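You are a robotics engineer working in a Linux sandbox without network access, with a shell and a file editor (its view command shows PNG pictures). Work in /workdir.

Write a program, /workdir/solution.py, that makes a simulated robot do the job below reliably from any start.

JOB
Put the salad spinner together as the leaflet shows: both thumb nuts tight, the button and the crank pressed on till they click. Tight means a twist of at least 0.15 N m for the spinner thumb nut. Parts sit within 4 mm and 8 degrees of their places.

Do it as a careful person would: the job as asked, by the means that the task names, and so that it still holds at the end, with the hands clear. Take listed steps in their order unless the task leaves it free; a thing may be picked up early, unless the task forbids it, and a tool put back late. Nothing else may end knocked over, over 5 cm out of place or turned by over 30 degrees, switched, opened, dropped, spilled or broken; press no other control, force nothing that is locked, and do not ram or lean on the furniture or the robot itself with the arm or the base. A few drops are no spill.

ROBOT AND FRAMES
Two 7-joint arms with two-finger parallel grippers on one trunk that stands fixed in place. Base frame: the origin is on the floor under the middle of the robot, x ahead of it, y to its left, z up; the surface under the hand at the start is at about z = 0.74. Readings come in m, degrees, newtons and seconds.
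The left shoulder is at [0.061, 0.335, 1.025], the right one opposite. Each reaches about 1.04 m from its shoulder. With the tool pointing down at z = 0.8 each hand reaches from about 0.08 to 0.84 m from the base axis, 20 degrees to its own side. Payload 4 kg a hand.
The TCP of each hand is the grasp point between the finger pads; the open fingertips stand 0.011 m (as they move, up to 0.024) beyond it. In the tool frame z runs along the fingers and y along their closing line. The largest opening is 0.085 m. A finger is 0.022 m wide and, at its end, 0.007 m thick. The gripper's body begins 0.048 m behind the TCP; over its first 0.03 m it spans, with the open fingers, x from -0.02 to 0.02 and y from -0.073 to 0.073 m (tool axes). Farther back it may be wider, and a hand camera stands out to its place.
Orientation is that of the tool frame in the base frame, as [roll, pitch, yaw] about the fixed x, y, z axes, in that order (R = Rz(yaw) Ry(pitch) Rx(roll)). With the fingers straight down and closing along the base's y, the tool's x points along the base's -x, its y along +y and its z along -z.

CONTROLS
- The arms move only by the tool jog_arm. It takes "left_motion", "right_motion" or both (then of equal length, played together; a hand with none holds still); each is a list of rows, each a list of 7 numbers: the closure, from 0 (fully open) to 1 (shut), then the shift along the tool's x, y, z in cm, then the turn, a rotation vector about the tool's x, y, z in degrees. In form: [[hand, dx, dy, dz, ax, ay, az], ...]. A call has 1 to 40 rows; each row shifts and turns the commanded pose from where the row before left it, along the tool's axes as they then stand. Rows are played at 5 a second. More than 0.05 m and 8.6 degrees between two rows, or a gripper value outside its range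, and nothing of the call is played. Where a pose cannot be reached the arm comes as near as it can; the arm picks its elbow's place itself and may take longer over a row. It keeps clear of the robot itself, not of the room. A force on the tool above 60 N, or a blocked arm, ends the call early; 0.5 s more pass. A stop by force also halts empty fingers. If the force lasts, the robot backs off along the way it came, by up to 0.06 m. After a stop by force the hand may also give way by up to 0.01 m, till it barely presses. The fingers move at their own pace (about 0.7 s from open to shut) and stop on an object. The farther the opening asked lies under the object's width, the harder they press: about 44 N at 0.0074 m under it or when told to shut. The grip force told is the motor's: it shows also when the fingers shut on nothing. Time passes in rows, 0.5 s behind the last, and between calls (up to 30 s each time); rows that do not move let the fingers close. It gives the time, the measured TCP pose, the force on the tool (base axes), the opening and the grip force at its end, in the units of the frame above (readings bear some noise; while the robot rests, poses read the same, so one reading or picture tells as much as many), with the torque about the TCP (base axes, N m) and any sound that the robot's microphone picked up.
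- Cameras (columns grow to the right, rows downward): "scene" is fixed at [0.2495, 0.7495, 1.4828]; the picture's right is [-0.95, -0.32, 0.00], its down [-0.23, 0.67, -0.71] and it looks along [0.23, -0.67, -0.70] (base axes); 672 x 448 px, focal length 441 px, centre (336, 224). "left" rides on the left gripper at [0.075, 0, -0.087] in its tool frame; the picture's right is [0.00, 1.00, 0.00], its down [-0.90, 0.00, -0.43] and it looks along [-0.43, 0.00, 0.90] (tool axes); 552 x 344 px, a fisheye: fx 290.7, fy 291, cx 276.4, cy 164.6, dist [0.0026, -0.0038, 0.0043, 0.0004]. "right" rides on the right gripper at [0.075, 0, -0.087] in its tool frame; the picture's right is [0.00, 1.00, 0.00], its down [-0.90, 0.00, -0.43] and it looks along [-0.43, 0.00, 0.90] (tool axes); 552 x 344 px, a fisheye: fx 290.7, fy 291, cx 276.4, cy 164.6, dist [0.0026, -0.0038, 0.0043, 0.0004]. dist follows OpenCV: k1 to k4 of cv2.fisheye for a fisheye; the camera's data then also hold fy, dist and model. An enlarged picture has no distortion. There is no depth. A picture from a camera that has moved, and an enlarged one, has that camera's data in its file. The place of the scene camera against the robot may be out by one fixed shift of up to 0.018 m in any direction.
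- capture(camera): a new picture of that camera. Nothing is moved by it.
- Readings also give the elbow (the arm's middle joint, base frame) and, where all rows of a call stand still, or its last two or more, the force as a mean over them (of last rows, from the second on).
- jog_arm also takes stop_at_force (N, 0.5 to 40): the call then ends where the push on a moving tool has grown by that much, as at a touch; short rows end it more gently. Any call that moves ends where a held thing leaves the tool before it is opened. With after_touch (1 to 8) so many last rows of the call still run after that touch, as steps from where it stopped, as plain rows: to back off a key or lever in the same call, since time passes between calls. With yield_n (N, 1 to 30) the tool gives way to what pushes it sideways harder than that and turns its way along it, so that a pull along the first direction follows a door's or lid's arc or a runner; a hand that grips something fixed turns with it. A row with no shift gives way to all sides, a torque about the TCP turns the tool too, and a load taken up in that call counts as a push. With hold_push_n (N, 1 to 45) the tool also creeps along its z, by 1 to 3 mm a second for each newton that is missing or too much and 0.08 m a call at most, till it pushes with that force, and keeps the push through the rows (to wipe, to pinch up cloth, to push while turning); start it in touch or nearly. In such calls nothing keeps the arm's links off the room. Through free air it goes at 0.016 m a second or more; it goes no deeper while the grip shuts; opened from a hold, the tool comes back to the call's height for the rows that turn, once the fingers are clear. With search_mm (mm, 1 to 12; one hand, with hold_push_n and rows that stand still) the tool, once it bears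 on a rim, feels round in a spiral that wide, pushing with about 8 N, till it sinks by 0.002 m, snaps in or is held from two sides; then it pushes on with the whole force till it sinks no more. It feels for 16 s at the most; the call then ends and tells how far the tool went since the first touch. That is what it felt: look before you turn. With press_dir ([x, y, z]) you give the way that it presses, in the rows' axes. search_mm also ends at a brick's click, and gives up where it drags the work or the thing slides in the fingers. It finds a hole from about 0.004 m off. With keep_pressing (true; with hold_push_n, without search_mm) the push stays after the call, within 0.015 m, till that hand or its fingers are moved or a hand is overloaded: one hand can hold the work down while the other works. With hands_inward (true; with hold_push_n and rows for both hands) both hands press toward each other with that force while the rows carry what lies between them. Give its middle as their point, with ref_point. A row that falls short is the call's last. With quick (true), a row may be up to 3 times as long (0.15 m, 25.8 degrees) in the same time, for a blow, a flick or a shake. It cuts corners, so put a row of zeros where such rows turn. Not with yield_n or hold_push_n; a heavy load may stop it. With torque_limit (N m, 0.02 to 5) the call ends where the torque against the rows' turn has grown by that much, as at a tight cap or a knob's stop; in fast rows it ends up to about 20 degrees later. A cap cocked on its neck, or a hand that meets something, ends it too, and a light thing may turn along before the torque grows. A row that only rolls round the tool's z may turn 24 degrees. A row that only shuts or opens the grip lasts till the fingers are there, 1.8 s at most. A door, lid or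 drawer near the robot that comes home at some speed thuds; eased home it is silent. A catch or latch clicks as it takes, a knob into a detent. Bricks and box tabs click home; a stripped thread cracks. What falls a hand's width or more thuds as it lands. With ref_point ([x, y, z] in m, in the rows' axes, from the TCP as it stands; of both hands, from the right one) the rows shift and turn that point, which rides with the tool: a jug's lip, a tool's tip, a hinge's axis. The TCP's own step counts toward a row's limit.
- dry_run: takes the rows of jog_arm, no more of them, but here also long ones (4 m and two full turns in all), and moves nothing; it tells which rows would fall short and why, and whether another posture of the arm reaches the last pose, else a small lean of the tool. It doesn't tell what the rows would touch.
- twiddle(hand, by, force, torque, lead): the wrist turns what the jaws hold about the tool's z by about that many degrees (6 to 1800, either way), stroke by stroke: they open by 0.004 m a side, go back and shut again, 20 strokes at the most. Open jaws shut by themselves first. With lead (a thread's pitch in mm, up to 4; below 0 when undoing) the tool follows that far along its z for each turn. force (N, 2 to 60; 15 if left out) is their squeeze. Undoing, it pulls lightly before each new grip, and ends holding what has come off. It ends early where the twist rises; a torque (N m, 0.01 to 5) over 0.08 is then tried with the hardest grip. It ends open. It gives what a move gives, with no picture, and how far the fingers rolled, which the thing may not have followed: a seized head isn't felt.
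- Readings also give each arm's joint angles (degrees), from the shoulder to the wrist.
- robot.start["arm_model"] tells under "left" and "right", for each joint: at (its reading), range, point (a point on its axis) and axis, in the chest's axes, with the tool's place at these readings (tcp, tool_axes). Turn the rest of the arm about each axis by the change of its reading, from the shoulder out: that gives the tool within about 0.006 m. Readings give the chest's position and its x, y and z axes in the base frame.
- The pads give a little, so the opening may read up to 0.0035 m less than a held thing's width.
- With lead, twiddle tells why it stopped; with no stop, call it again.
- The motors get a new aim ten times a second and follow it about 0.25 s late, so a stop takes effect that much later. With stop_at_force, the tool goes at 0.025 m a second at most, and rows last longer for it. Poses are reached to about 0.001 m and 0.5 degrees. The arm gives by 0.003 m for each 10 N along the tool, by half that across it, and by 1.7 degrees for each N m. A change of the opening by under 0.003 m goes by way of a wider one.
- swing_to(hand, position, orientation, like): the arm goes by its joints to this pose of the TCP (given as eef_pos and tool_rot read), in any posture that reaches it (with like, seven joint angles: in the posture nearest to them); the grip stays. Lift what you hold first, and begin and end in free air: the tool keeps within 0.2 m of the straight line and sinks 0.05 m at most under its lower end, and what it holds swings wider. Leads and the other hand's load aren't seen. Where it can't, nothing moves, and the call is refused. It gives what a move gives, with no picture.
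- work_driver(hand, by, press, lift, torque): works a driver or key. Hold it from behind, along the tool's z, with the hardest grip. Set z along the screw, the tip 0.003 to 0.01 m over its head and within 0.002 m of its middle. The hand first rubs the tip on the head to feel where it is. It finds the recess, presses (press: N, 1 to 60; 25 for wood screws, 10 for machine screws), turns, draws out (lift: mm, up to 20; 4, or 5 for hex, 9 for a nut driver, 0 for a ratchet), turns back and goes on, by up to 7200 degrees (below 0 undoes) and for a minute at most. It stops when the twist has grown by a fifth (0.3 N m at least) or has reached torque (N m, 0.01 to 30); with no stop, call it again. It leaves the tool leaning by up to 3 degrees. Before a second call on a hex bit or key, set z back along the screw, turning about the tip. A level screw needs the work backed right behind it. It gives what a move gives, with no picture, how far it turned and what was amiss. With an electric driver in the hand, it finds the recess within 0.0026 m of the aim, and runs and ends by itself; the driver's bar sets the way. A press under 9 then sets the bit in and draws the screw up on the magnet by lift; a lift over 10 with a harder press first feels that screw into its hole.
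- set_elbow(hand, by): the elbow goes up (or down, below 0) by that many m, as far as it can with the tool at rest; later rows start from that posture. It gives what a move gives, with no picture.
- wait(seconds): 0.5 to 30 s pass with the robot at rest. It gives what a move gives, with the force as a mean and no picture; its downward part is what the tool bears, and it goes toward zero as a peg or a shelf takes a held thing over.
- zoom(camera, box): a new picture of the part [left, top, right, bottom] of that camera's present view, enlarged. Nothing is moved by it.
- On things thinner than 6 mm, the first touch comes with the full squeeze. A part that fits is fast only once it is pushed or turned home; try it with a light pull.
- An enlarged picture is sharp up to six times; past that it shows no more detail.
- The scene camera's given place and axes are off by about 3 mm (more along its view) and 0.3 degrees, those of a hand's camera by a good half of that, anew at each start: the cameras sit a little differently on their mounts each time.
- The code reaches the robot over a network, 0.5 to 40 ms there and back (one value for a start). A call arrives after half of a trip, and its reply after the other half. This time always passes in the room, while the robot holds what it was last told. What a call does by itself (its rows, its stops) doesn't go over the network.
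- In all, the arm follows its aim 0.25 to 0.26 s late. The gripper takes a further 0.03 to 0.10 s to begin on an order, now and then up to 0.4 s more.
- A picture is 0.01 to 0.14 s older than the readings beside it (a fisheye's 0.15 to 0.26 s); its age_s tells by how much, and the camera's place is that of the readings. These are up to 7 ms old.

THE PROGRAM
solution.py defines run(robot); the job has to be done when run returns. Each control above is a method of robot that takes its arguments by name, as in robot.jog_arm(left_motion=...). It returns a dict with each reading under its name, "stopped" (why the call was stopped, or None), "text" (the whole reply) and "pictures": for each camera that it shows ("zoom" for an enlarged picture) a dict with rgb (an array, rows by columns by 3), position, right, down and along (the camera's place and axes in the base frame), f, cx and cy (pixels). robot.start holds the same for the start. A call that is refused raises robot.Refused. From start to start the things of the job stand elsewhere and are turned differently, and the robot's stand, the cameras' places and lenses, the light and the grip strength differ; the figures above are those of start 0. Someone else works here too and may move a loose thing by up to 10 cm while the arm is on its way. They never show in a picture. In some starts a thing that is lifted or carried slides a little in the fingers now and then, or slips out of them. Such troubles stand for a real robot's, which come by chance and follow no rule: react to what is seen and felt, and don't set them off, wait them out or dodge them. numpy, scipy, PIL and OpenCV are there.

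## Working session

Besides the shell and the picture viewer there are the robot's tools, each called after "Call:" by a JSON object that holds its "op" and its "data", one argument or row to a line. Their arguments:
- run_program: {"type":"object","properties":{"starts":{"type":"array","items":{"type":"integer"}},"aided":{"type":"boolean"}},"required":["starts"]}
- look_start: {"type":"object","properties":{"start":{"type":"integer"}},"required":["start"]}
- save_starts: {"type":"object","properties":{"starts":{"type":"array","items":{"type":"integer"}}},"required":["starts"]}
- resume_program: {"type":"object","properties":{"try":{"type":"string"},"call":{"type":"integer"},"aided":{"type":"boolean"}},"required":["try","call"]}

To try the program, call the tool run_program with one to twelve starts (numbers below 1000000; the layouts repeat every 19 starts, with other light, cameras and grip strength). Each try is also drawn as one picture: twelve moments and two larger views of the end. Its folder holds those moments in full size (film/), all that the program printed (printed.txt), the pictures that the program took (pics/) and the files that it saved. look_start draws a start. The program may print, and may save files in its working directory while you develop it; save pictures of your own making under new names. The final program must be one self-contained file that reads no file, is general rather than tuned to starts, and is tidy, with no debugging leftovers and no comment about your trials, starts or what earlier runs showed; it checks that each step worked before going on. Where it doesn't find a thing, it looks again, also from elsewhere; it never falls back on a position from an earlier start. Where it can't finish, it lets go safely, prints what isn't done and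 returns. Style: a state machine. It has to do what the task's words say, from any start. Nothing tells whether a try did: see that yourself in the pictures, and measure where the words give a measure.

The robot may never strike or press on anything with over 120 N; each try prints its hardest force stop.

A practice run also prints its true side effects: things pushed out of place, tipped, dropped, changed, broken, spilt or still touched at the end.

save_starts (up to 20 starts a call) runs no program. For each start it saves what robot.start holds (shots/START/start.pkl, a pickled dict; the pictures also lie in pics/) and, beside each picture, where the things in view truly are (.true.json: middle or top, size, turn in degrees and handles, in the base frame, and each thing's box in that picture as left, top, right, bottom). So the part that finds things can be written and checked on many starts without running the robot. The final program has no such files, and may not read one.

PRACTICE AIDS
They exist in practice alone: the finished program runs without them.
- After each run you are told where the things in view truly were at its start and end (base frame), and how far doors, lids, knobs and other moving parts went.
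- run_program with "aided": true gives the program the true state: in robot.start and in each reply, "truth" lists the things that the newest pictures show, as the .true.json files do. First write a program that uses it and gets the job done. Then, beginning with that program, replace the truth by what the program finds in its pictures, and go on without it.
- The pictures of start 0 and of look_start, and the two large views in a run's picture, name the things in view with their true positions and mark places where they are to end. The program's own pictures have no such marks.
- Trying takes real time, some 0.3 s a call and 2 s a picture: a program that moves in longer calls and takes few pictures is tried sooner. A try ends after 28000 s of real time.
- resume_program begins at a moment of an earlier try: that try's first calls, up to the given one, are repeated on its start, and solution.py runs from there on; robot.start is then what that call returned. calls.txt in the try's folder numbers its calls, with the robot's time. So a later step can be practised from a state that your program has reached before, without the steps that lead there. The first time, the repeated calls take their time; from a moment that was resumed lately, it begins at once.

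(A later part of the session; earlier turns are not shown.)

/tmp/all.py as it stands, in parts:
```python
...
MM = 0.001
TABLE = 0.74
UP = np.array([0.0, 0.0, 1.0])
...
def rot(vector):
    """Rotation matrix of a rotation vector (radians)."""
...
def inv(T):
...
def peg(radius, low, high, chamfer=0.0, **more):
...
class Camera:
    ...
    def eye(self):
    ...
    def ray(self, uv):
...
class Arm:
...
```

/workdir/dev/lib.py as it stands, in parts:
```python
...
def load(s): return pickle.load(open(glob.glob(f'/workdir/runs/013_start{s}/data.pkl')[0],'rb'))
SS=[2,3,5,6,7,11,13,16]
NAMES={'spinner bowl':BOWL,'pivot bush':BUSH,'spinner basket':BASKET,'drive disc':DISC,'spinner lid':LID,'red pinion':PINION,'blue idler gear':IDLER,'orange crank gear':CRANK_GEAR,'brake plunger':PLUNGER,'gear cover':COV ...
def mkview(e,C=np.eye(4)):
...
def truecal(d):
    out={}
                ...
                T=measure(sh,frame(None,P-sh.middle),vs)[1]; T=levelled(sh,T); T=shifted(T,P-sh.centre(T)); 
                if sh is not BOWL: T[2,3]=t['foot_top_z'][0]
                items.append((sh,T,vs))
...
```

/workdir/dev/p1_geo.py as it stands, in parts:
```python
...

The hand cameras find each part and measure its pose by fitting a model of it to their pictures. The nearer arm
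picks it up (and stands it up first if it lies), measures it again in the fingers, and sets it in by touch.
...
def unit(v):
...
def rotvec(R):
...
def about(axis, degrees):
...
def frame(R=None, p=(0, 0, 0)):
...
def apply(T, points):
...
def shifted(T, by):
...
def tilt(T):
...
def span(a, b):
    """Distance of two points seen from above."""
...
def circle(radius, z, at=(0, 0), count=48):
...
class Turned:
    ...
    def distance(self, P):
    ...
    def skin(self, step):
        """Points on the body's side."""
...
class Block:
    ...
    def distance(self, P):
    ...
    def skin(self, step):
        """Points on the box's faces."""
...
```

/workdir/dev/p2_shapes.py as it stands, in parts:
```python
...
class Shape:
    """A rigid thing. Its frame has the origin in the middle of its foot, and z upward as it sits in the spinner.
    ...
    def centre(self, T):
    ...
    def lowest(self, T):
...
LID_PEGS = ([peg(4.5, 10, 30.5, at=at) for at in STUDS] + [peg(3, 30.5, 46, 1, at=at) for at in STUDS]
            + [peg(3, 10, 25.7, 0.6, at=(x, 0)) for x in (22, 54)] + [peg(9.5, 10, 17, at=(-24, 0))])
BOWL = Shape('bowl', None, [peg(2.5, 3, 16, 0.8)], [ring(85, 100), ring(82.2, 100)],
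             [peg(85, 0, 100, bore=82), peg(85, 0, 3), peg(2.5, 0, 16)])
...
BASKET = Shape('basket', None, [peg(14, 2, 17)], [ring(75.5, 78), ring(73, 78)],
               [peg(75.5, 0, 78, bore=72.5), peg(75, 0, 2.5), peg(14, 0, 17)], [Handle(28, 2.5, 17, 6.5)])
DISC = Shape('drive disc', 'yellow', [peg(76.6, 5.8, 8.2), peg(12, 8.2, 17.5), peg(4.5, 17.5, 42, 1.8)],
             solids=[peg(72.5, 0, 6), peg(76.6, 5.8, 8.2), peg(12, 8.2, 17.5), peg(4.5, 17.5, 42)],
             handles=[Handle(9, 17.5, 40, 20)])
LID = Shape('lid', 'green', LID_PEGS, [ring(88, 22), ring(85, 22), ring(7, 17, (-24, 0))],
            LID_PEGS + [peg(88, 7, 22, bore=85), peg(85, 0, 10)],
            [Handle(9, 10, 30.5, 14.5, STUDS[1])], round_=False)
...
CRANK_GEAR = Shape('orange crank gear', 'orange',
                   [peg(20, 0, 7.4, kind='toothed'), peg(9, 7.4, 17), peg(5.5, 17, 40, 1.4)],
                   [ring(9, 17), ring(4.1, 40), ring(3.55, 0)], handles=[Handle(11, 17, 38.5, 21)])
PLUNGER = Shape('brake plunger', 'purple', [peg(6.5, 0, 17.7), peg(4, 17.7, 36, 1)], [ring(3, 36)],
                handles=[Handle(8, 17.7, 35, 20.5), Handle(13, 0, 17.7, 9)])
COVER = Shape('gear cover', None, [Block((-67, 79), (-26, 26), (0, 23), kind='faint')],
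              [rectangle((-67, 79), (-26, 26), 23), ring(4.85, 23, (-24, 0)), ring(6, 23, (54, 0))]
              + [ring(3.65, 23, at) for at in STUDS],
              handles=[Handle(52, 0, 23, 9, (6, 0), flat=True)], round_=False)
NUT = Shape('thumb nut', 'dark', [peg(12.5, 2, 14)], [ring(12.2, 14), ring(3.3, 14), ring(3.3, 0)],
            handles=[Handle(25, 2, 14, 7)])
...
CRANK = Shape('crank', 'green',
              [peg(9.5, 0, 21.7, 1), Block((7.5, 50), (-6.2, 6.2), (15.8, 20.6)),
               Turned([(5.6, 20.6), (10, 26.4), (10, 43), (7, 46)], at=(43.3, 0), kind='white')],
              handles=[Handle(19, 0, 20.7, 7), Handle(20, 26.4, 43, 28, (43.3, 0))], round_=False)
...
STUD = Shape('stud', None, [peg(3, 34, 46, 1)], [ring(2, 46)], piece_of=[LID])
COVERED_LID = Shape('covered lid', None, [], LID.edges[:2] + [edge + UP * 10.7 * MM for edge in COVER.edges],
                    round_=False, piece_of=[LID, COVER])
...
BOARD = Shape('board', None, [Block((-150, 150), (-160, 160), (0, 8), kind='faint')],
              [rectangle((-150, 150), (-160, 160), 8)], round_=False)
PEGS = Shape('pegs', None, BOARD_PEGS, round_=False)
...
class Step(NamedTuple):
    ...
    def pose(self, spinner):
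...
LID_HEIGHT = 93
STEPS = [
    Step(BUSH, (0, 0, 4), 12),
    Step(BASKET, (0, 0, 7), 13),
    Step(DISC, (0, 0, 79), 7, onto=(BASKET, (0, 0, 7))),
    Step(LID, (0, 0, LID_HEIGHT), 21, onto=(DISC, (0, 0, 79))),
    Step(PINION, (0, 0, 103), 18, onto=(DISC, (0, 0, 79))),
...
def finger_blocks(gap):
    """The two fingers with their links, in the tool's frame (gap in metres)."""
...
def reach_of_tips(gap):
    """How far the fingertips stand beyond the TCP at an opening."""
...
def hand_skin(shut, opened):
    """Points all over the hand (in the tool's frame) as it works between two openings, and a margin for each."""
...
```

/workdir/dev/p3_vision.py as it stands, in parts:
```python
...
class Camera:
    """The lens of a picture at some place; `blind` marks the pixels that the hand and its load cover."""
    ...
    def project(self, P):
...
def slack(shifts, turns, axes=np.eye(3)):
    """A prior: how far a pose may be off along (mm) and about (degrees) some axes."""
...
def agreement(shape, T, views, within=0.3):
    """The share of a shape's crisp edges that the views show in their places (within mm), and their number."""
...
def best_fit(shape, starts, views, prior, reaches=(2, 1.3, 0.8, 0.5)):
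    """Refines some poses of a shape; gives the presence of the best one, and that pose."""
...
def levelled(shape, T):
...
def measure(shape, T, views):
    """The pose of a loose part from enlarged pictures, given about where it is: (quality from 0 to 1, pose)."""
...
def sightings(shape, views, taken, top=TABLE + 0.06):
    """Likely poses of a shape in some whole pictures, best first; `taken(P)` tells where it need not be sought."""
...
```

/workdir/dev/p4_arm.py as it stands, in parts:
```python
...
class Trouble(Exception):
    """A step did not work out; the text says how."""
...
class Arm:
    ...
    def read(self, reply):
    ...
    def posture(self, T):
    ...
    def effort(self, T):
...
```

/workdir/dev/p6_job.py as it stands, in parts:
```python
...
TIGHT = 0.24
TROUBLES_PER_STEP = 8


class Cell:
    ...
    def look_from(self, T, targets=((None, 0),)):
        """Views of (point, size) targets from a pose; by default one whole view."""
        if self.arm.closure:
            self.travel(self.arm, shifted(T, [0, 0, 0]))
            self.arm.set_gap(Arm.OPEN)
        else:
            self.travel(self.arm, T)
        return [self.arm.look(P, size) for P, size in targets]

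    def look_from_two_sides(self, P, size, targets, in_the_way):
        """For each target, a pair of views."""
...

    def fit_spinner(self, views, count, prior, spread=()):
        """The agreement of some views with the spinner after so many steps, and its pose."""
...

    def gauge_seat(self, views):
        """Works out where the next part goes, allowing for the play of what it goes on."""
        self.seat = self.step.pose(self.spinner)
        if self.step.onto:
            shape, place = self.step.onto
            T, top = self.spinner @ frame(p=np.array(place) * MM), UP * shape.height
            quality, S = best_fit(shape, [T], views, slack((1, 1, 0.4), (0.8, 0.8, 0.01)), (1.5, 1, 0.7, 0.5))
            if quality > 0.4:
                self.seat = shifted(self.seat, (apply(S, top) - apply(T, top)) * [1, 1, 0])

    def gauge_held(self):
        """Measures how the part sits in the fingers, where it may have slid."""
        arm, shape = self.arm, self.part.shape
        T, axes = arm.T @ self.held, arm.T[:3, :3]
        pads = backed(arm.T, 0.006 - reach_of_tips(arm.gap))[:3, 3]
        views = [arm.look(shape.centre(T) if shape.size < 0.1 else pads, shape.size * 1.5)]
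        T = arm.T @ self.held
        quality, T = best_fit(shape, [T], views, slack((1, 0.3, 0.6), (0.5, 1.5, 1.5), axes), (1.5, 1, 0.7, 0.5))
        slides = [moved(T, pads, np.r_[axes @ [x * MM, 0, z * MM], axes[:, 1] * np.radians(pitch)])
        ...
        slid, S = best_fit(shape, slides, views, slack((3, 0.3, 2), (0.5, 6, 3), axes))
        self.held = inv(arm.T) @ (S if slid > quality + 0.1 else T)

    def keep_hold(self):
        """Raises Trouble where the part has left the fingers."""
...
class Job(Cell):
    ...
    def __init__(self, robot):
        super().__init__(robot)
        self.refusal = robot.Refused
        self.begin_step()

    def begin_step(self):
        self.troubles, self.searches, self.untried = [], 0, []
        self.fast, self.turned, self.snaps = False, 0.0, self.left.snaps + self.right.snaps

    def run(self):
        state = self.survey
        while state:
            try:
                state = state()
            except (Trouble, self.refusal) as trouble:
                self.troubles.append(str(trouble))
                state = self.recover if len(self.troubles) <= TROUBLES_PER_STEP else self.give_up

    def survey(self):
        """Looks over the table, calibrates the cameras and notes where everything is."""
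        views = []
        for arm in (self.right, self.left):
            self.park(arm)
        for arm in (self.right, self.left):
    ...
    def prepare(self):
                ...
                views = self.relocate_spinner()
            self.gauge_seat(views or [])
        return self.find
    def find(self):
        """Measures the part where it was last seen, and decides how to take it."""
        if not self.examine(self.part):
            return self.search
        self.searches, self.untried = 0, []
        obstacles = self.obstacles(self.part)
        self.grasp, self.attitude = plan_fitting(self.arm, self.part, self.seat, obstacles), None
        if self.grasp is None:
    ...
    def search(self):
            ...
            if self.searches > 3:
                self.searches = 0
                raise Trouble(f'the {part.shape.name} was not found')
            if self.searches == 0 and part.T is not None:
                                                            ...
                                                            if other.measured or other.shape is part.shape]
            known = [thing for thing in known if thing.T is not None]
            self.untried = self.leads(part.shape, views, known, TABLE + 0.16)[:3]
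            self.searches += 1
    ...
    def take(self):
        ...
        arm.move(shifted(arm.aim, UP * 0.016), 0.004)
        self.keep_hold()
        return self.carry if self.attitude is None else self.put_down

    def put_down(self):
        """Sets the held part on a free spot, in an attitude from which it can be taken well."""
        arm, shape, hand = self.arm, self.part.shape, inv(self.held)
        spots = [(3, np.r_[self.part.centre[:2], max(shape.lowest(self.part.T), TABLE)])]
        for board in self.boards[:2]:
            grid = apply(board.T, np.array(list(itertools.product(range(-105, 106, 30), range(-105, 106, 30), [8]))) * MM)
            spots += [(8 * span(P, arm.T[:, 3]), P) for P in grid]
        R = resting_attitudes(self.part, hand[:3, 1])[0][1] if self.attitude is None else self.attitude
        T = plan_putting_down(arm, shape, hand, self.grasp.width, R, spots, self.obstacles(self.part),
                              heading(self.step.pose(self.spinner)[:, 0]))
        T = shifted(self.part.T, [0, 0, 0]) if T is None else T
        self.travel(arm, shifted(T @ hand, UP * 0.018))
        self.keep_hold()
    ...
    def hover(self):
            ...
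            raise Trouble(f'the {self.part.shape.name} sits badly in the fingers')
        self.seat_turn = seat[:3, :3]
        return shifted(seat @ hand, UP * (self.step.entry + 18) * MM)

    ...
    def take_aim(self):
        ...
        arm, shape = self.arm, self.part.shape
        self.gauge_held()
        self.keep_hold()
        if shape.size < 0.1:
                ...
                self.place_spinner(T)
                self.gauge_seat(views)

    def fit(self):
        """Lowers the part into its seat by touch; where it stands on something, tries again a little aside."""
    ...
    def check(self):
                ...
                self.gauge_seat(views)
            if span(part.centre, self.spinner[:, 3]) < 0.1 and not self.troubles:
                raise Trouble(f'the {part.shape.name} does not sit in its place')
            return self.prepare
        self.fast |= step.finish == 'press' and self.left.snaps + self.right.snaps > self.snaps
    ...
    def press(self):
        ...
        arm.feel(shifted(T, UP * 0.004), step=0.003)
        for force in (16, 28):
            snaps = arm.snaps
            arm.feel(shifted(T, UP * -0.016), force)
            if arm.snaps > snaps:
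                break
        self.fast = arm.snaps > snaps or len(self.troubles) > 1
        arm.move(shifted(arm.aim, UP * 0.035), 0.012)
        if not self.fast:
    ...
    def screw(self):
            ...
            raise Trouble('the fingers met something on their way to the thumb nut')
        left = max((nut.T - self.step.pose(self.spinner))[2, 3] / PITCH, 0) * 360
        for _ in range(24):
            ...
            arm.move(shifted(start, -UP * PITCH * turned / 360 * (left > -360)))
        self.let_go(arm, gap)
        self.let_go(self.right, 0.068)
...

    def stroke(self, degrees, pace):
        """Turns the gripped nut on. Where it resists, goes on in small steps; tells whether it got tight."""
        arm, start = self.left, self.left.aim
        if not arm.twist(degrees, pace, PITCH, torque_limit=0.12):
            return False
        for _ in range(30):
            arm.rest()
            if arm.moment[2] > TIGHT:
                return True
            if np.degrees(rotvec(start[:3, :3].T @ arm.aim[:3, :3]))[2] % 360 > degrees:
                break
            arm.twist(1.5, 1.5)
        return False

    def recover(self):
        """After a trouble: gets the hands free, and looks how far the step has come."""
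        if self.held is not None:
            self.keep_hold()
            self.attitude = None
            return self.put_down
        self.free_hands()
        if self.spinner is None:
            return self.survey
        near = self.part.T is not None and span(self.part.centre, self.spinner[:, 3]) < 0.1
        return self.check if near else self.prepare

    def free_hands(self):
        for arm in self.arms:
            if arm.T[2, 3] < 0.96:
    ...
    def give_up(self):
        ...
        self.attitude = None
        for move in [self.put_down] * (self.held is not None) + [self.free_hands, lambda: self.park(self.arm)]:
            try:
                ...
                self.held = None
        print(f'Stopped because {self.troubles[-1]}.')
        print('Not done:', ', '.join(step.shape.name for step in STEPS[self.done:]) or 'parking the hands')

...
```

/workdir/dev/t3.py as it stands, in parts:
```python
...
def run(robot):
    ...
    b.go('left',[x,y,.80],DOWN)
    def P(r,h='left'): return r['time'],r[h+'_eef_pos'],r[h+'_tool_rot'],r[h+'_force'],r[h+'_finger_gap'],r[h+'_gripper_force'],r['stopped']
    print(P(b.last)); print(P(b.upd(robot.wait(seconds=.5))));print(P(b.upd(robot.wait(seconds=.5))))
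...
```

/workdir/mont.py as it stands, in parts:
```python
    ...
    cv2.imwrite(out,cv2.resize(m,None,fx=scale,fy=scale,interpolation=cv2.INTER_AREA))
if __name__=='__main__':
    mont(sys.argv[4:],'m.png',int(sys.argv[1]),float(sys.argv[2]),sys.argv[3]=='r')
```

```bash
cd /workdir/dev; python3 - <<'E'
s=open('p6_job.py').read()
def rep(a,b,cnt=1):
    global s
    assert a in s, a
    s=s.replace(a,b)
def sect(a,b,new):
    global s
    i=s.index(a); j=s.index(b,i); s=s[:i]+new+s[j:]
rep("""        if self.arm.closure:
            self.travel(self.arm, shifted(T, [0, 0, 0]))
            self.arm.set_gap(Arm.OPEN)
        else:
            self.travel(self.arm, T)
""","""        self.travel(self.arm, T)
        if self.arm.closure:
            self.arm.set_gap(Arm.OPEN)
""")
rep("TROUBLES_PER_STEP = 8\n","TROUBLES_PER_STEP = 8\nSTATES_PER_STEP = 90\n")
sect("    def fit_spinner(","    def gauge_seat",'''    def spinner_model(self, views, count):
        """The shape that the spinner is measured by after so many steps, and its height; tells the views what hides it."""
        screens = [Thing(step.shape, step.pose(self.spinner)) for step in STEPS[:count]]
        shapes = [thing.shape for thing in screens]
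        if self.held is not None:
            screens.append(Thing(self.part.shape, self.arm.T @ self.held))
        for view in views:
            view.screens = screens
        shape = COVERED_LID if COVER in shapes else BARE_LID if LID in shapes else BOWL
        return shape, UP * (0 if shape is BOWL else LID_HEIGHT * MM)

    def gauge_spinner(self, views, count):
        """Measures where the spinner stands, taking it to have so many parts. Tells whether the views bear that out."""
        shape, rise = self.spinner_model(views, count)
        prior, reaches = slack((5, 5, 1), (0.01, 0.01, 5)), (2.5, 2, 1.3, 0.8, 0.5)
        spread = np.vstack([np.zeros(3), circle(4 * MM, 0, count=6), circle(8 * MM, 0, count=10)])
        quality, T = best_fit(shape, [shifted(self.spinner, rise + by) for by in spread], views, prior, reaches)
        if not shape.round:
            turned = sorted((T @ frame(about(UP, a)) for a in range(-60, 61, 2)),
                            key=lambda S: -agreement(shape, S, views, 0.8)[0])
            quality, T = best_fit(shape, [T] + turned[:3], views, prior, reaches)
        if quality > 0.45:
            self.place_spinner(shifted(T, -rise))
            self.spinner_model(views, count)
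        return quality > 0.45

    def relocate_spinner(self):
        """Looks for the spinner around its last place; gives close views of it, or none."""
        before, lidded = self.spinner, any(step.shape is LID for step in STEPS[:self.done])
        P = before[:3, 3] + UP * 0.1
        views = self.look_from_two_sides(P, 0.25, [(None, 0)], [])[0]
        for _, T in sightings(LID if lidded else BOWL, views, lambda Q: span(P, Q) > 0.15, TABLE + 0.125)[:2]:
            self.place_spinner(frame(before[:3, :3], np.r_[T[:2, 3], before[2, 3]]))
            views = self.view_spinner()
            if self.gauge_spinner(views, self.done):
                return views
        self.place_spinner(before)
        return []

''')
rep("        if self.step.onto:\n","        if self.step.onto and views:\n")
rep("self.gauge_seat(views or [])","self.gauge_seat(views)")
rep("        T = arm.T @ self.held\n        quality, T = best_fit(shape, [T], views, slack((1, 0.3","        quality, T = best_fit(shape, [T], views, slack((1, 0.3")
rep("""        T, axes = arm.T @ self.held, arm.T[:3, :3]
        pads""","""        arm.rest()
        T, axes = arm.T @ self.held, arm.T[:3, :3]
        pads""")
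rep('''        """Measures how the part sits in the fingers, where it may have slid."""''','''        """Measures how the part sits in the fingers. Tells whether it has slid."""''')
rep("""        self.held = inv(arm.T) @ (S if slid > quality + 0.1 else T)
""","""        self.held = inv(arm.T) @ (S if slid > quality + 0.1 else T)
        return slid > quality + 0.1
""")
sect("    def begin_step(self):","    def survey",'''    def begin_step(self):
        self.troubles, self.states = [], 0
        self.searches, self.untried, self.rejected = 0, [], []
        self.fast, self.snaps = False, self.left.snaps + self.right.snaps

    def run(self):
        state = self.survey
        while state:
            self.states += 1
            if len(self.troubles) > TROUBLES_PER_STEP or self.states > STATES_PER_STEP:
                state = self.give_up
            try:
                state = state()
            except (Trouble, self.refusal) as trouble:
                self.troubles.append(str(trouble))
                state = self.recover

''')
rep("""        if not self.examine(self.part):
            return self.search
        self.searches, self.untried = 0, []
""","""        if not self.examine(self.part):
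            self.rejected.append(Thing(self.part.shape, self.part.T))
            return self.search
        self.searches, self.untried, self.rejected = 0, [], []
""")
rep("""                self.searches = 0
                raise""","""                self.searches, self.rejected = 0, []
                raise""")
rep("""            known = [thing for thing in known if thing.T is not None]
""","""            known = [thing for thing in known if thing.T is not None] + self.rejected * (self.searches > 0)
""")
rep("        T = shifted(self.part.T, [0, 0, 0]) if T is None else T\n","        T = self.part.T if T is None else T\n")
rep("        self.seat_turn = seat[:3, :3]\n","")
sect("        self.gauge_held()\n","    def fit(",'''        self.keep_hold()
        if self.gauge_held():
            arm.move(self.hover(), 0.005, stop_at_force=7)
            self.gauge_held()
        if shape.size < 0.1:
            views = [arm.look(self.seat[:3, 3] + UP * self.step.entry * MM, 0.15)]
            model, rise = self.spinner_model(views, self.done)
            quality, T = best_fit(model, [shifted(self.spinner, rise)], views, slack((1.5, 1.5, 0.3), (0.01, 0.01, 1)))
            if quality > 0.4:
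                self.place_spinner(shifted(T, -rise))
                self.gauge_seat(views)

''')
rep("""            if span(part.centre, self.spinner[:, 3]) < 0.1 and not self.troubles:
                raise Trouble(f'the {part.shape.name} does not sit in its place')
""","")
rep("""        for force in (16, 28):
            snaps = arm.snaps
            arm.feel(shifted(T, UP * -0.016), force)
            if arm.snaps > snaps:
                break
        self.fast = arm.snaps > snaps or len(self.troubles) > 1
""","""        snaps = arm.snaps
        for force in (16, 28):
            if not self.fast:
                arm.feel(shifted(T, UP * -0.016), force)
                self.fast = arm.snaps > snaps
""")
sect("        left = max((nut.T","        self.let_go(arm, gap)",'''        seat = self.step.pose(self.spinner)
        for _ in range(24):
            arm.set_gap(0)
            if abs(arm.gap - 0.025) > 0.003:
                raise Trouble('the fingers did not close well on the thumb nut')
            turns_left = (nut.T - seat)[2, 3] / PITCH
            turned = self.stroke(168, 21 if turns_left > 2 else 6)
            if self.fast:
                break
            nut.T = shifted(nut.T, -UP * PITCH * turned / 360 * (turns_left > -1))
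            arm.set_gap(gap)
            arm.twist(-turned, 21)
            arm.move(hand())
''')
sect("    def stroke(","    def free_hands",'''    def stroke(self, degrees, pace):
        """Turns the gripped nut on, in small steps where it resists, till it is tight. Gives the angle turned."""
        arm, start = self.left, self.left.aim

        def turned():
            return np.degrees(rotvec(start[:3, :3].T @ arm.aim[:3, :3]))[2]

        while turned() < degrees - 3 and not self.fast and arm.twist(degrees - turned(), pace, PITCH, torque_limit=0.12):
            for count in range(30):
                arm.twist(1.5, 1.5)
                arm.rest()
                self.fast = arm.moment[2] > TIGHT
                if self.fast or turned() > degrees or (count > 3 and arm.moment[2] < 0.06):
                    break
        return turned()

    def recover(self):
        """After a trouble: gets the hands free, and looks how far the step has come."""
        if self.held is not None:
            self.keep_hold()
            return self.put_down
        self.free_hands()
        if self.spinner is None or self.done == len(STEPS):
            return self.finish if self.done else self.survey
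        near = self.part.T is not None and span(self.part.centre, self.spinner[:, 3]) < 0.1
        return self.check if near else self.prepare

''')
rep("""        self.attitude = None
        for move""","        for move")
rep("        print(f'Stopped because {self.troubles[-1]}.')\n","        print('Stopped:', '; '.join(dict.fromkeys(self.troubles)) or 'the part does not stay in its place')\n")
rep("        self.refusal = robot.Refused\n","        self.refusal, self.attitude = robot.Refused, None\n")
open('p6_job.py','w').write(s)
s=open('p2_shapes.py').read()
rep("COVERED_LID =","BARE_LID = Shape('bare lid', None, LID_PEGS, LID.edges, round_=False, piece_of=[LID])\nCOVERED_LID =")
open('p2_shapes.py','w').write(s)
E
cat > mock.py <<'E'
"""Crude offline stand-in for the robot: exercises the code paths and the planners."""
from lib import *
COL={'red':(190,40,35),'orange':(225,115,35),'yellow':(225,180,40),'green':(70,150,50),'blue':(45,95,175),'purple':(110,50,135),'dark':(42,42,46),None:(225,222,215)}
def layout(s):
    f=f'/tmp/layout{s}.pkl'
    if os.path.exists(f): return pickle.load(open(f,'rb'))
    tr={}
    for c in ('scene','left','right'):
        for t in json.load(open(f'/workdir/shots/{s}/pics/000_{c}.true.json'))['things']:
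            if not any(k[0]==t['name'] and span(v['centre'],t['centre'])<.004 for k,v in tr.items()): tr[t['name'],len(tr)]=t
    out=[]; d=load(s) if s in SS else None
    if d: CC=truecal(d); tr={(n,i):t for n,l in d['truth'].items() for i,t in enumerate(l)}
    for (n,_),t in tr.items():
        P=np.array(t['centre'])
        if 'board' in n: out.append((n,frame(about(UP,t['yaw']),[*P[:2],.74])))
        elif n in NAMES:
            sh=NAMES[n]; R=about(UP,t['yaw'])@about([0,1,0],t['tilt']) if not(sh is CRANK and t['tilt']>60) else about(UP,t['yaw'])@about([1,0,0],90)
            T=frame(R,P-R@sh.middle)
            if d and (t['tilt'] or not sh.round):
                for u,got in d['looks']:
                    if u['name']==n and span(u['centre'],P)<.004: T=measure(sh,T,[mkview(e,CC[e[0]]) for e in got])[1]; T=T if t['tilt'] else levelled(sh,T); T=shifted(T,(P-sh.centre(T))*(sh is not CRANK))
            if not t['tilt']: T[2,3]=t['foot_top_z'][0]
            T=shifted(T,UP*max(0,.74-sh.lowest(T))); out.append((n,T))
    pickle.dump(out,open(f,'wb')); return out
class Mock:
    class Refused(Exception): pass
    def __init__(m,s,events=()):
        m.start=pickle.load(open(f'/workdir/shots/{s}/start.pkl','rb')); m.t=0; m.calls=0; m.pics=0; m.events=list(events); m.rng=np.random.default_rng(s)
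        m.things=[]; m.boards=[]
        for n,T in layout(s):
            if 'board' in n: m.boards.append(Thing(BOARD,T)); m.boards[-1].grey='grey' in n
            else: m.things.append(Thing(NAMES[n],T))
        m.pegs=[Thing(PEGS,b.T) for b in m.boards if b.grey]
        m.A={k:Arm(m,k) for k in ('left','right')}; m.hold={k:None for k in m.A}; m.inn=[]; m.warned=set()
        m.bowl=[t for t in m.things if t.shape is BOWL][0]; m.S=frame(about(UP,-90),m.bowl.T[:3,3]); m.screw=0; m.heard=''
        m.err={k:frame(rot(m.rng.normal(0,.002,3)),m.rng.normal(0,.001,3)) for k in m.A}
        for a in m.A.values(): a.Mz=0
    def reply(m,stopped=None):
        r=dict(stopped=stopped,text=m.heard,time=m.t); m.heard=''; m.calls+=1
        for k,a in m.A.items():
            r.update({k+'_eef_pos':a.T[:3,3].copy(),k+'_tool_rot':Rotation.from_matrix(a.T[:3,:3]).as_euler('xyz',degrees=True),k+'_finger_gap':a.gap,k+'_force':[0,0,0],k+'_moment':[0,0,a.Mz],k+'_joint angles':[0]*6+[(180-a.posture(a.T)[2])*a.roll_sign],k+'_elbow':[0,0,0],k+'_gripper_force':0})
        return r
    def warn(m,*a):
        k=(m.job.done,)+a[:2]
        if k not in m.warned: m.warned.add(k); print('   WARN step',m.job.done,*a)
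    def wait(m,seconds): m.t+=seconds; return m.reply()
    def set_elbow(m,hand,by): m.t+=1; return m.reply()
    def support(m,t,T):
        if t not in m.inn and span(T[:,3],m.S[:,3])<.09 and len(m.inn)<13:
            st=STEPS[len(m.inn)]; seat=st.pose(m.S); ok=span(T[:,3],seat[:,3])<(.0012 if t.shape is not LID else .002) and tilt(T)<4
            return T[2,3]-seat[2,3]-(st.rest if ok else st.entry)*MM,ok
        return t.shape.lowest(T)-(.748 if any(BOARD.solids[0].distance(apply(inv(b.T),[[*t.shape.centre(T)[:2],.744]]))[0]<0 for b in m.boards) else .74),False
    def fingers(m,k,gap):
        a=m.A[k]
        if m.hold[k] and gap>a.gap:
            t=m.hold[k][0]; m.hold[k]=None; a.Mz=0
            if t not in m.inn:
                h,ok=m.support(t,t.T)
                if h>.004: m.warn('released high',t.shape.name,h)
                if ok:
                    st=STEPS[len(m.inn)]
                    if t.shape is LID: m.S=frame(levelled(LID,t.T)[:3,:3],m.S[:3,3])
                    t.T=shifted(st.pose(m.S),UP*st.rest*MM); m.inn.append(t); m.screw=0
                elif tilt(t.T)<30 and t.shape is not CRANK: t.T=levelled(t.shape,t.T); t.T=shifted(t.T,-UP*m.support(t,t.T)[0])
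        if not m.hold[k] and gap<a.gap:
            for t in m.things[::-1]:
                for h in t.shape.handles:
                    Q=apply(inv(a.T)@t.T,[[*(np.array(h.at)*MM),z*MM] for z in np.linspace(h.low,h.high,12)]); w=h.width*MM
                    if gap<w<a.gap and not m.hold[k] and ((abs(Q[:,0])<(.07 if h.flat else .011))&(abs(Q[:,1])<(a.gap-w)/2+.001)&(Q[:,2]<(.08 if h.flat else reach_of_tips(w)))&(Q[:,2]>-.02)).sum()>2:
                        m.hold[k]=[t,Grasp(None,h,w,0).centred(inv(a.T)@t.T)]; a.gap=w
        if not m.hold[k]: a.gap=gap
    def jog_arm(m,left_motion=None,right_motion=None,stop_at_force=None,torque_limit=None):
        k='left' if left_motion else 'right'; a=m.A[k]; rows=left_motion or right_motion; m.t+=.5
        assert 0<len(rows)<=40
        for r in rows:
            roll=np.hypot(r[4],r[5])<.01
            assert np.linalg.norm(r[1:4])<=5 and np.linalg.norm(r[4:])<=(24 if roll else 8.6),r
        for r in rows:
            m.t+=max(.2,np.linalg.norm(r[1:4])/2.5 if stop_at_force else 0); m.fingers(k,.085*(1-r[0]))
            T=a.T@frame(rot(np.radians(r[4:])),np.array(r[1:4])/100); stop=None; H=m.hold[k]
            for e in list(m.events):
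                if e(m,k,T): m.events.remove(e)
            H=m.hold[k]
            if H and H[0] not in m.inn:
                h,_=m.support(H[0],T@H[1])
                if h<0 and T[2,3]<a.T[2,3]-1e-5:
                    if not stop_at_force or h<-.006: m.warn('load rams',H[0].shape.name,h)
                    else: T=shifted(T,-UP*h); stop='force'
                H[0].T=T@H[1]
            elif H and H[0].shape is NUT:
                m.screw+=r[6]; H[0].T[2,3]=m.S[2,3]+(133-min(m.screw,2160)/360)*MM; a.Mz=max(0,m.screw-2160)*.02
                if torque_limit and a.Mz>torque_limit: stop='torque'
            elif a.gap==0 and stop_at_force and len(m.inn)>11:
                t=m.inn[-1]; h=T[2,3]-.024-t.T[2,3]-t.shape.bodies[0].high
                if h<0 and span(T[:,3],t.T[:,3])<.005:
                    if stop_at_force>12: m.heard='heard: snap'; t.T=STEPS[len(m.inn)-1].pose(m.S)
                    T=shifted(T,-UP*h); stop='force'
            a.T=T
            if a.effort(T)>15: m.warn('effort',k,round(a.effort(T)),np.round(a.posture(T),2),m.state)
            P=apply(T,hand_skin(round(a.gap,3),round(a.gap,3))[0])
            if P[:,2].min()<.93:
                if P[:,2].min()<.74: m.warn('table',k,P[:,2].min(),m.state)
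                for t in m.things+m.boards+m.pegs:
                    if not(H and t is H[0]) and span(t.centre,T[:,3])<.3:
                        d=min(s.distance(apply(inv(t.T),P[P[:,2]<.93])).min() for s in t.shape.solids)
                        if d<-.0003: m.warn('hand hits',t.shape.name,round(d*1e3,1),m.state)
                        if H and H[0] not in m.inn and t not in m.inn and t is not m.bowl and t.shape is not BOARD:
                            d=min(s.distance(apply(inv(t.T)@H[0].T,H[0].shape.corners)).min() for s in t.shape.solids)
                            if d<-.001: m.warn('load hits',t.shape.name,round(d*1e3,1),m.state)
            if stop: return m.reply(stop)
        return m.reply()
    def render(m,k,pic):
        a=m.A[k]; told=a.T@a.mount; pic.update(position=told[:3,3],right=told[:3,0],down=told[:3,1],along=told[:3,2]); m.pics+=1
        c=Camera(pic,told@m.err[k]); im=np.empty_like(pic['rgb']); im[:]=(200,170,130); L=[]
        def fill(P,col,hull=True):
            if ((P-c.eye)@c.T[:3,2]).min()<.004 and c.dist is None: P=P[(P-c.eye)@c.T[:3,2]>.004]
            if len(P)>2: cv2.fillPoly(im,[cv2.convexHull(np.round(np.clip(c.project(P),-9e3,9e3)*16).astype(np.int32))],[int(x) for x in col],cv2.LINE_8,4)
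        def line(P,col,w=1):
            if len(P)==4: P=np.vstack([np.linspace(p,q,20) for p,q in zip(P,np.roll(P,-1,0))])
            ok=(P-c.eye)@c.T[:3,2]>.01
            if ok.all(): cv2.polylines(im,[np.round(np.clip(c.project(P),-9e3,9e3)*16).astype(np.int32)],True,[int(x) for x in col],w,cv2.LINE_AA,4)
        for b in m.boards: fill(apply(b.T,BOARD.solids[0].skin(.02)),(140,140,140) if b.grey else (235,232,228))
        for t in m.things+m.pegs:
            sh=t.shape; col=np.array(COL[sh.colour] if sh is not PEGS else (110,110,110)); down=t.T[2,2]<0
            for b in ([peg(88,8,9.9),peg(88,21.9,22,kind='rim')] if sh is LID else [peg(75,0,2)] if sh is BASKET else [])+sh.bodies:
                P=apply(t.T,b.corners); z=P[:,2].max() if b.kind!='rim' else t.T[2,3]+.01
                if sh is DISC and b.radius<.005 and t in m.inn and len(m.inn)>3: P=P[P[:,2]>m.S[2,3]+.11]; P=np.vstack([P,P*[1,1,0]+UP*(m.S[2,3]+.103)])
                if sh in(LID,PLUNGER,CRANK_GEAR) and z>m.S[2,3]+.13 and t in m.inn and len(m.inn)>8: P=P.copy(); P[:,2]=np.maximum(P[:,2],m.S[2,3]+.1267)
                L.append((z,fill,P,(240,238,230) if b.kind=='white' else col*(1-.22*(sh.bodies.index(b)%2 if b in sh.bodies else -.2))*(.85 if sh is not COVER else 1)))
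            for e in sh.edges:
                P=apply(t.T,e)
                if unit(apply(inv(t.T),c.eye)-e[0])[2]*(1 if e[0,2] else -1)>.1:
                    small=np.ptp(e[:,0])<.0125 and not(sh in(PLUNGER,CRANK_GEAR))
                    z=max(apply(t.T,sh.corners)[:,2].max() if sh.size<.03 else 0,P[:,2].max())+1e-5*(1+small)
                    if sh in(BOWL,BASKET,LID) and np.ptp(e[:,0])>.1:
                        if e is sh.edges[0]:
                            Q=apply(t.T,sh.edges[1])
                            for i in range(0,96,2): j=(i+np.arange(3))%96; L.append((z,fill,np.vstack([P[j],Q[j]]),col*.7))
                    else: L.append((z,fill,P,col*.3 if small else col*1.12))
        for kk,b in m.A.items():
            if kk==k: L+=[(9,fill,apply(b.T,blk.skin(.02)),(25,25,25)) for blk in finger_blocks(b.gap)]
        for _,f,*args in sorted(L,key=lambda e:e[0]): f(*args)
        pic['rgb']=np.clip(cv2.GaussianBlur(im,(0,0),.7)+m.rng.normal(0,1.5,im.shape),0,255).astype(np.uint8); m.last=pic; return pic
    def capture(m,camera): return dict(text='',pictures={camera:m.render(camera,dict(m.start['pictures'][camera]))})
    def zoom(m,camera,box):
        p=m.start['pictures'][camera]; c=Camera(p,np.eye(4)); l,t,r,b=box; assert 0<=l<r<=552 and 0<=t<b<=344,box
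        q=np.array([c.ray((u,v)) for u in(l,r) for v in(t,b)]); q=q[:,:2]/q[:,2:]; w=np.ptp(q,axis=0).max(); f=552/w; mid=(q.max(0)+q.min(0))/2
        return dict(text='',pictures={'zoom':m.render(camera,dict(rgb=np.zeros((552,552,3),np.uint8),f=f,cx=276-mid[0]*f,cy=276-mid[1]*f))})
def play(s,events=(),verbose=False):
    m=Mock(s,events); job=m.job=Job(m); t0=time.time(); trace=[]
    for n in 'survey prepare find search take put_down carry fit check press screw recover finish give_up'.split():
        def wrap_(n=n,f=getattr(job,n)):
            m.state=n; t1=time.time(); d=job.done
            try: return f()
            except Trouble as e: print('   TROUBLE',job.done,n,e); raise
            finally:
                if n not in('prepare','find','take','carry','fit','check','press','screw') or time.time()-t1>12: trace.append(f'{d}:{n}({time.time()-t1:.0f})')
                if verbose: print(d,n,'%.1f'%(time.time()-t1),flush=True)
        setattr(job,n,wrap_)
    job.run(); print(s,'done',job.done,'sim %.0f s'%m.t,'calls',m.calls,'pics',m.pics,'cpu %.0f'%(time.time()-t0),*trace,flush=True); return m
if __name__=='__main__':
    for s in sys.argv[1:]: play(int(s),verbose='V' in os.environ)
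E
V=1 timeout 550 python3 mock.py 2 2>&1 | tail -40
```

```text
8 find 0.5
8 take 0.3
8 carry 0.1
8 fit 0.9
8 check 2.0
9 prepare 2.1
9 find 1.9
9 take 0.1
9 carry 0.1
9 fit 1.0
9 check 2.0
9 screw 3.2
9 check 2.1
10 prepare 0.0
10 find 5.3
10 take 0.5
10 carry 0.3
10 fit 1.0
10 check 2.0
10 screw 3.4
10 check 2.2
11 prepare 0.0
11 find 1.3
11 take 0.3
11 carry 0.2
11 fit 1.0
11 check 2.2
11 press 0.2
11 check 2.1
12 prepare 2.2
12 find 19.9
12 take 0.2
12 carry 0.2
12 fit 0.8
12 check 2.2
12 press 0.2
12 check 2.2
The salad spinner is put together.
13 finish 0.0
2 done 13 sim 792 s calls 582 pics 119 cpu 126 0:survey(11) 12:find(20) 13:finish(0)
```

```bash
cd /workdir/dev; ls -la; wc -l p*.py; cat build.sh
```

```text
total 244
drwxr-xr-x 4 agent agent  4096 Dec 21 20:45 .
drwxr-xr-x 8 agent agent  4096 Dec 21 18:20 ..
-rw-r--r-- 1 agent agent   278 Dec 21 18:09 Cl.pk
-rw-r--r-- 1 agent agent   278 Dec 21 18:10 Cr.pk
drwxr-xr-x 2 agent agent  4096 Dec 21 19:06 __pycache__
-rw-r--r-- 1 agent agent  2506 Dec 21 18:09 ba.py
-rw-r--r-- 1 agent agent  2984 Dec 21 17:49 base0.py
-rwxr-xr-x 1 agent agent   104 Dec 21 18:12 build.sh
-rw-r--r-- 1 agent agent   305 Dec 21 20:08 flt.py
-rw-r--r-- 1 agent agent  2880 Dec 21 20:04 lib.py
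-rw-r--r-- 1 agent agent  1321 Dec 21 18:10 m1.py
-rw-r--r-- 1 agent agent   473 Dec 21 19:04 m2.py
-rw-r--r-- 1 agent agent 11732 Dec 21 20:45 mock.py
drwxr-xr-x 2 agent agent  4096 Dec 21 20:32 old
-rw-r--r-- 1 agent agent  3571 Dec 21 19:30 old_shapes.py
-rw-r--r-- 1 agent agent  6018 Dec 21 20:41 p1_geo.py
-rw-r--r-- 1 agent agent  8520 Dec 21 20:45 p2_shapes.py
-rw-r--r-- 1 agent agent 29316 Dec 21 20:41 p3_vision.py
-rw-r--r-- 1 agent agent  7573 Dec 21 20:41 p4_arm.py
-rw-r--r-- 1 agent agent 13037 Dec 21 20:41 p5_plan.py
-rw-r--r-- 1 agent agent 28686 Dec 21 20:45 p6_job.py
-rw-r--r-- 1 agent agent   470 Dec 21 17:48 t1.py
-rw-r--r-- 1 agent agent  1563 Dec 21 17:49 t2.py
-rw-r--r-- 1 agent agent  1444 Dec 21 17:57 t3.py
-rw-r--r-- 1 agent agent  1340 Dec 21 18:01 t4.py
-rw-r--r-- 1 agent agent   680 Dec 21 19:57 t5.py
-rw-r--r-- 1 agent agent   684 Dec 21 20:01 t6.py
-rw-r--r-- 1 agent agent   869 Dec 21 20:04 t7.py
-rw-r--r-- 1 agent agent   492 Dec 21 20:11 t8.py
-rw-r--r-- 1 agent agent   511 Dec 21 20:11 t9.py
-rw-r--r-- 1 agent agent  2194 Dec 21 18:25 x1.py
-rw-r--r-- 1 agent agent  2343 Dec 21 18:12 x2.py
-rw-r--r-- 1 agent agent  1159 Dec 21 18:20 x3.py
-rw-r--r-- 1 agent agent   970 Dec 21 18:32 x4.py
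-rw-r--r-- 1 agent agent  1121 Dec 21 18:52 x5.py
-rw-r--r-- 1 agent agent  2606 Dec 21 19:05 x6.py
-rw-r--r-- 1 agent agent  2615 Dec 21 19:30 x7.py
-rw-r--r-- 1 agent agent  2201 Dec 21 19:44 x8.py
  180 p1_geo.py
  169 p2_shapes.py
  600 p3_vision.py
  164 p4_arm.py
  266 p5_plan.py
  589 p6_job.py
 1968 total
#!/bin/bash
cd /workdir/dev; cat p[0-9]*.py "$@" > ../solution.py; python3 -m py_compile ../solution.py
```

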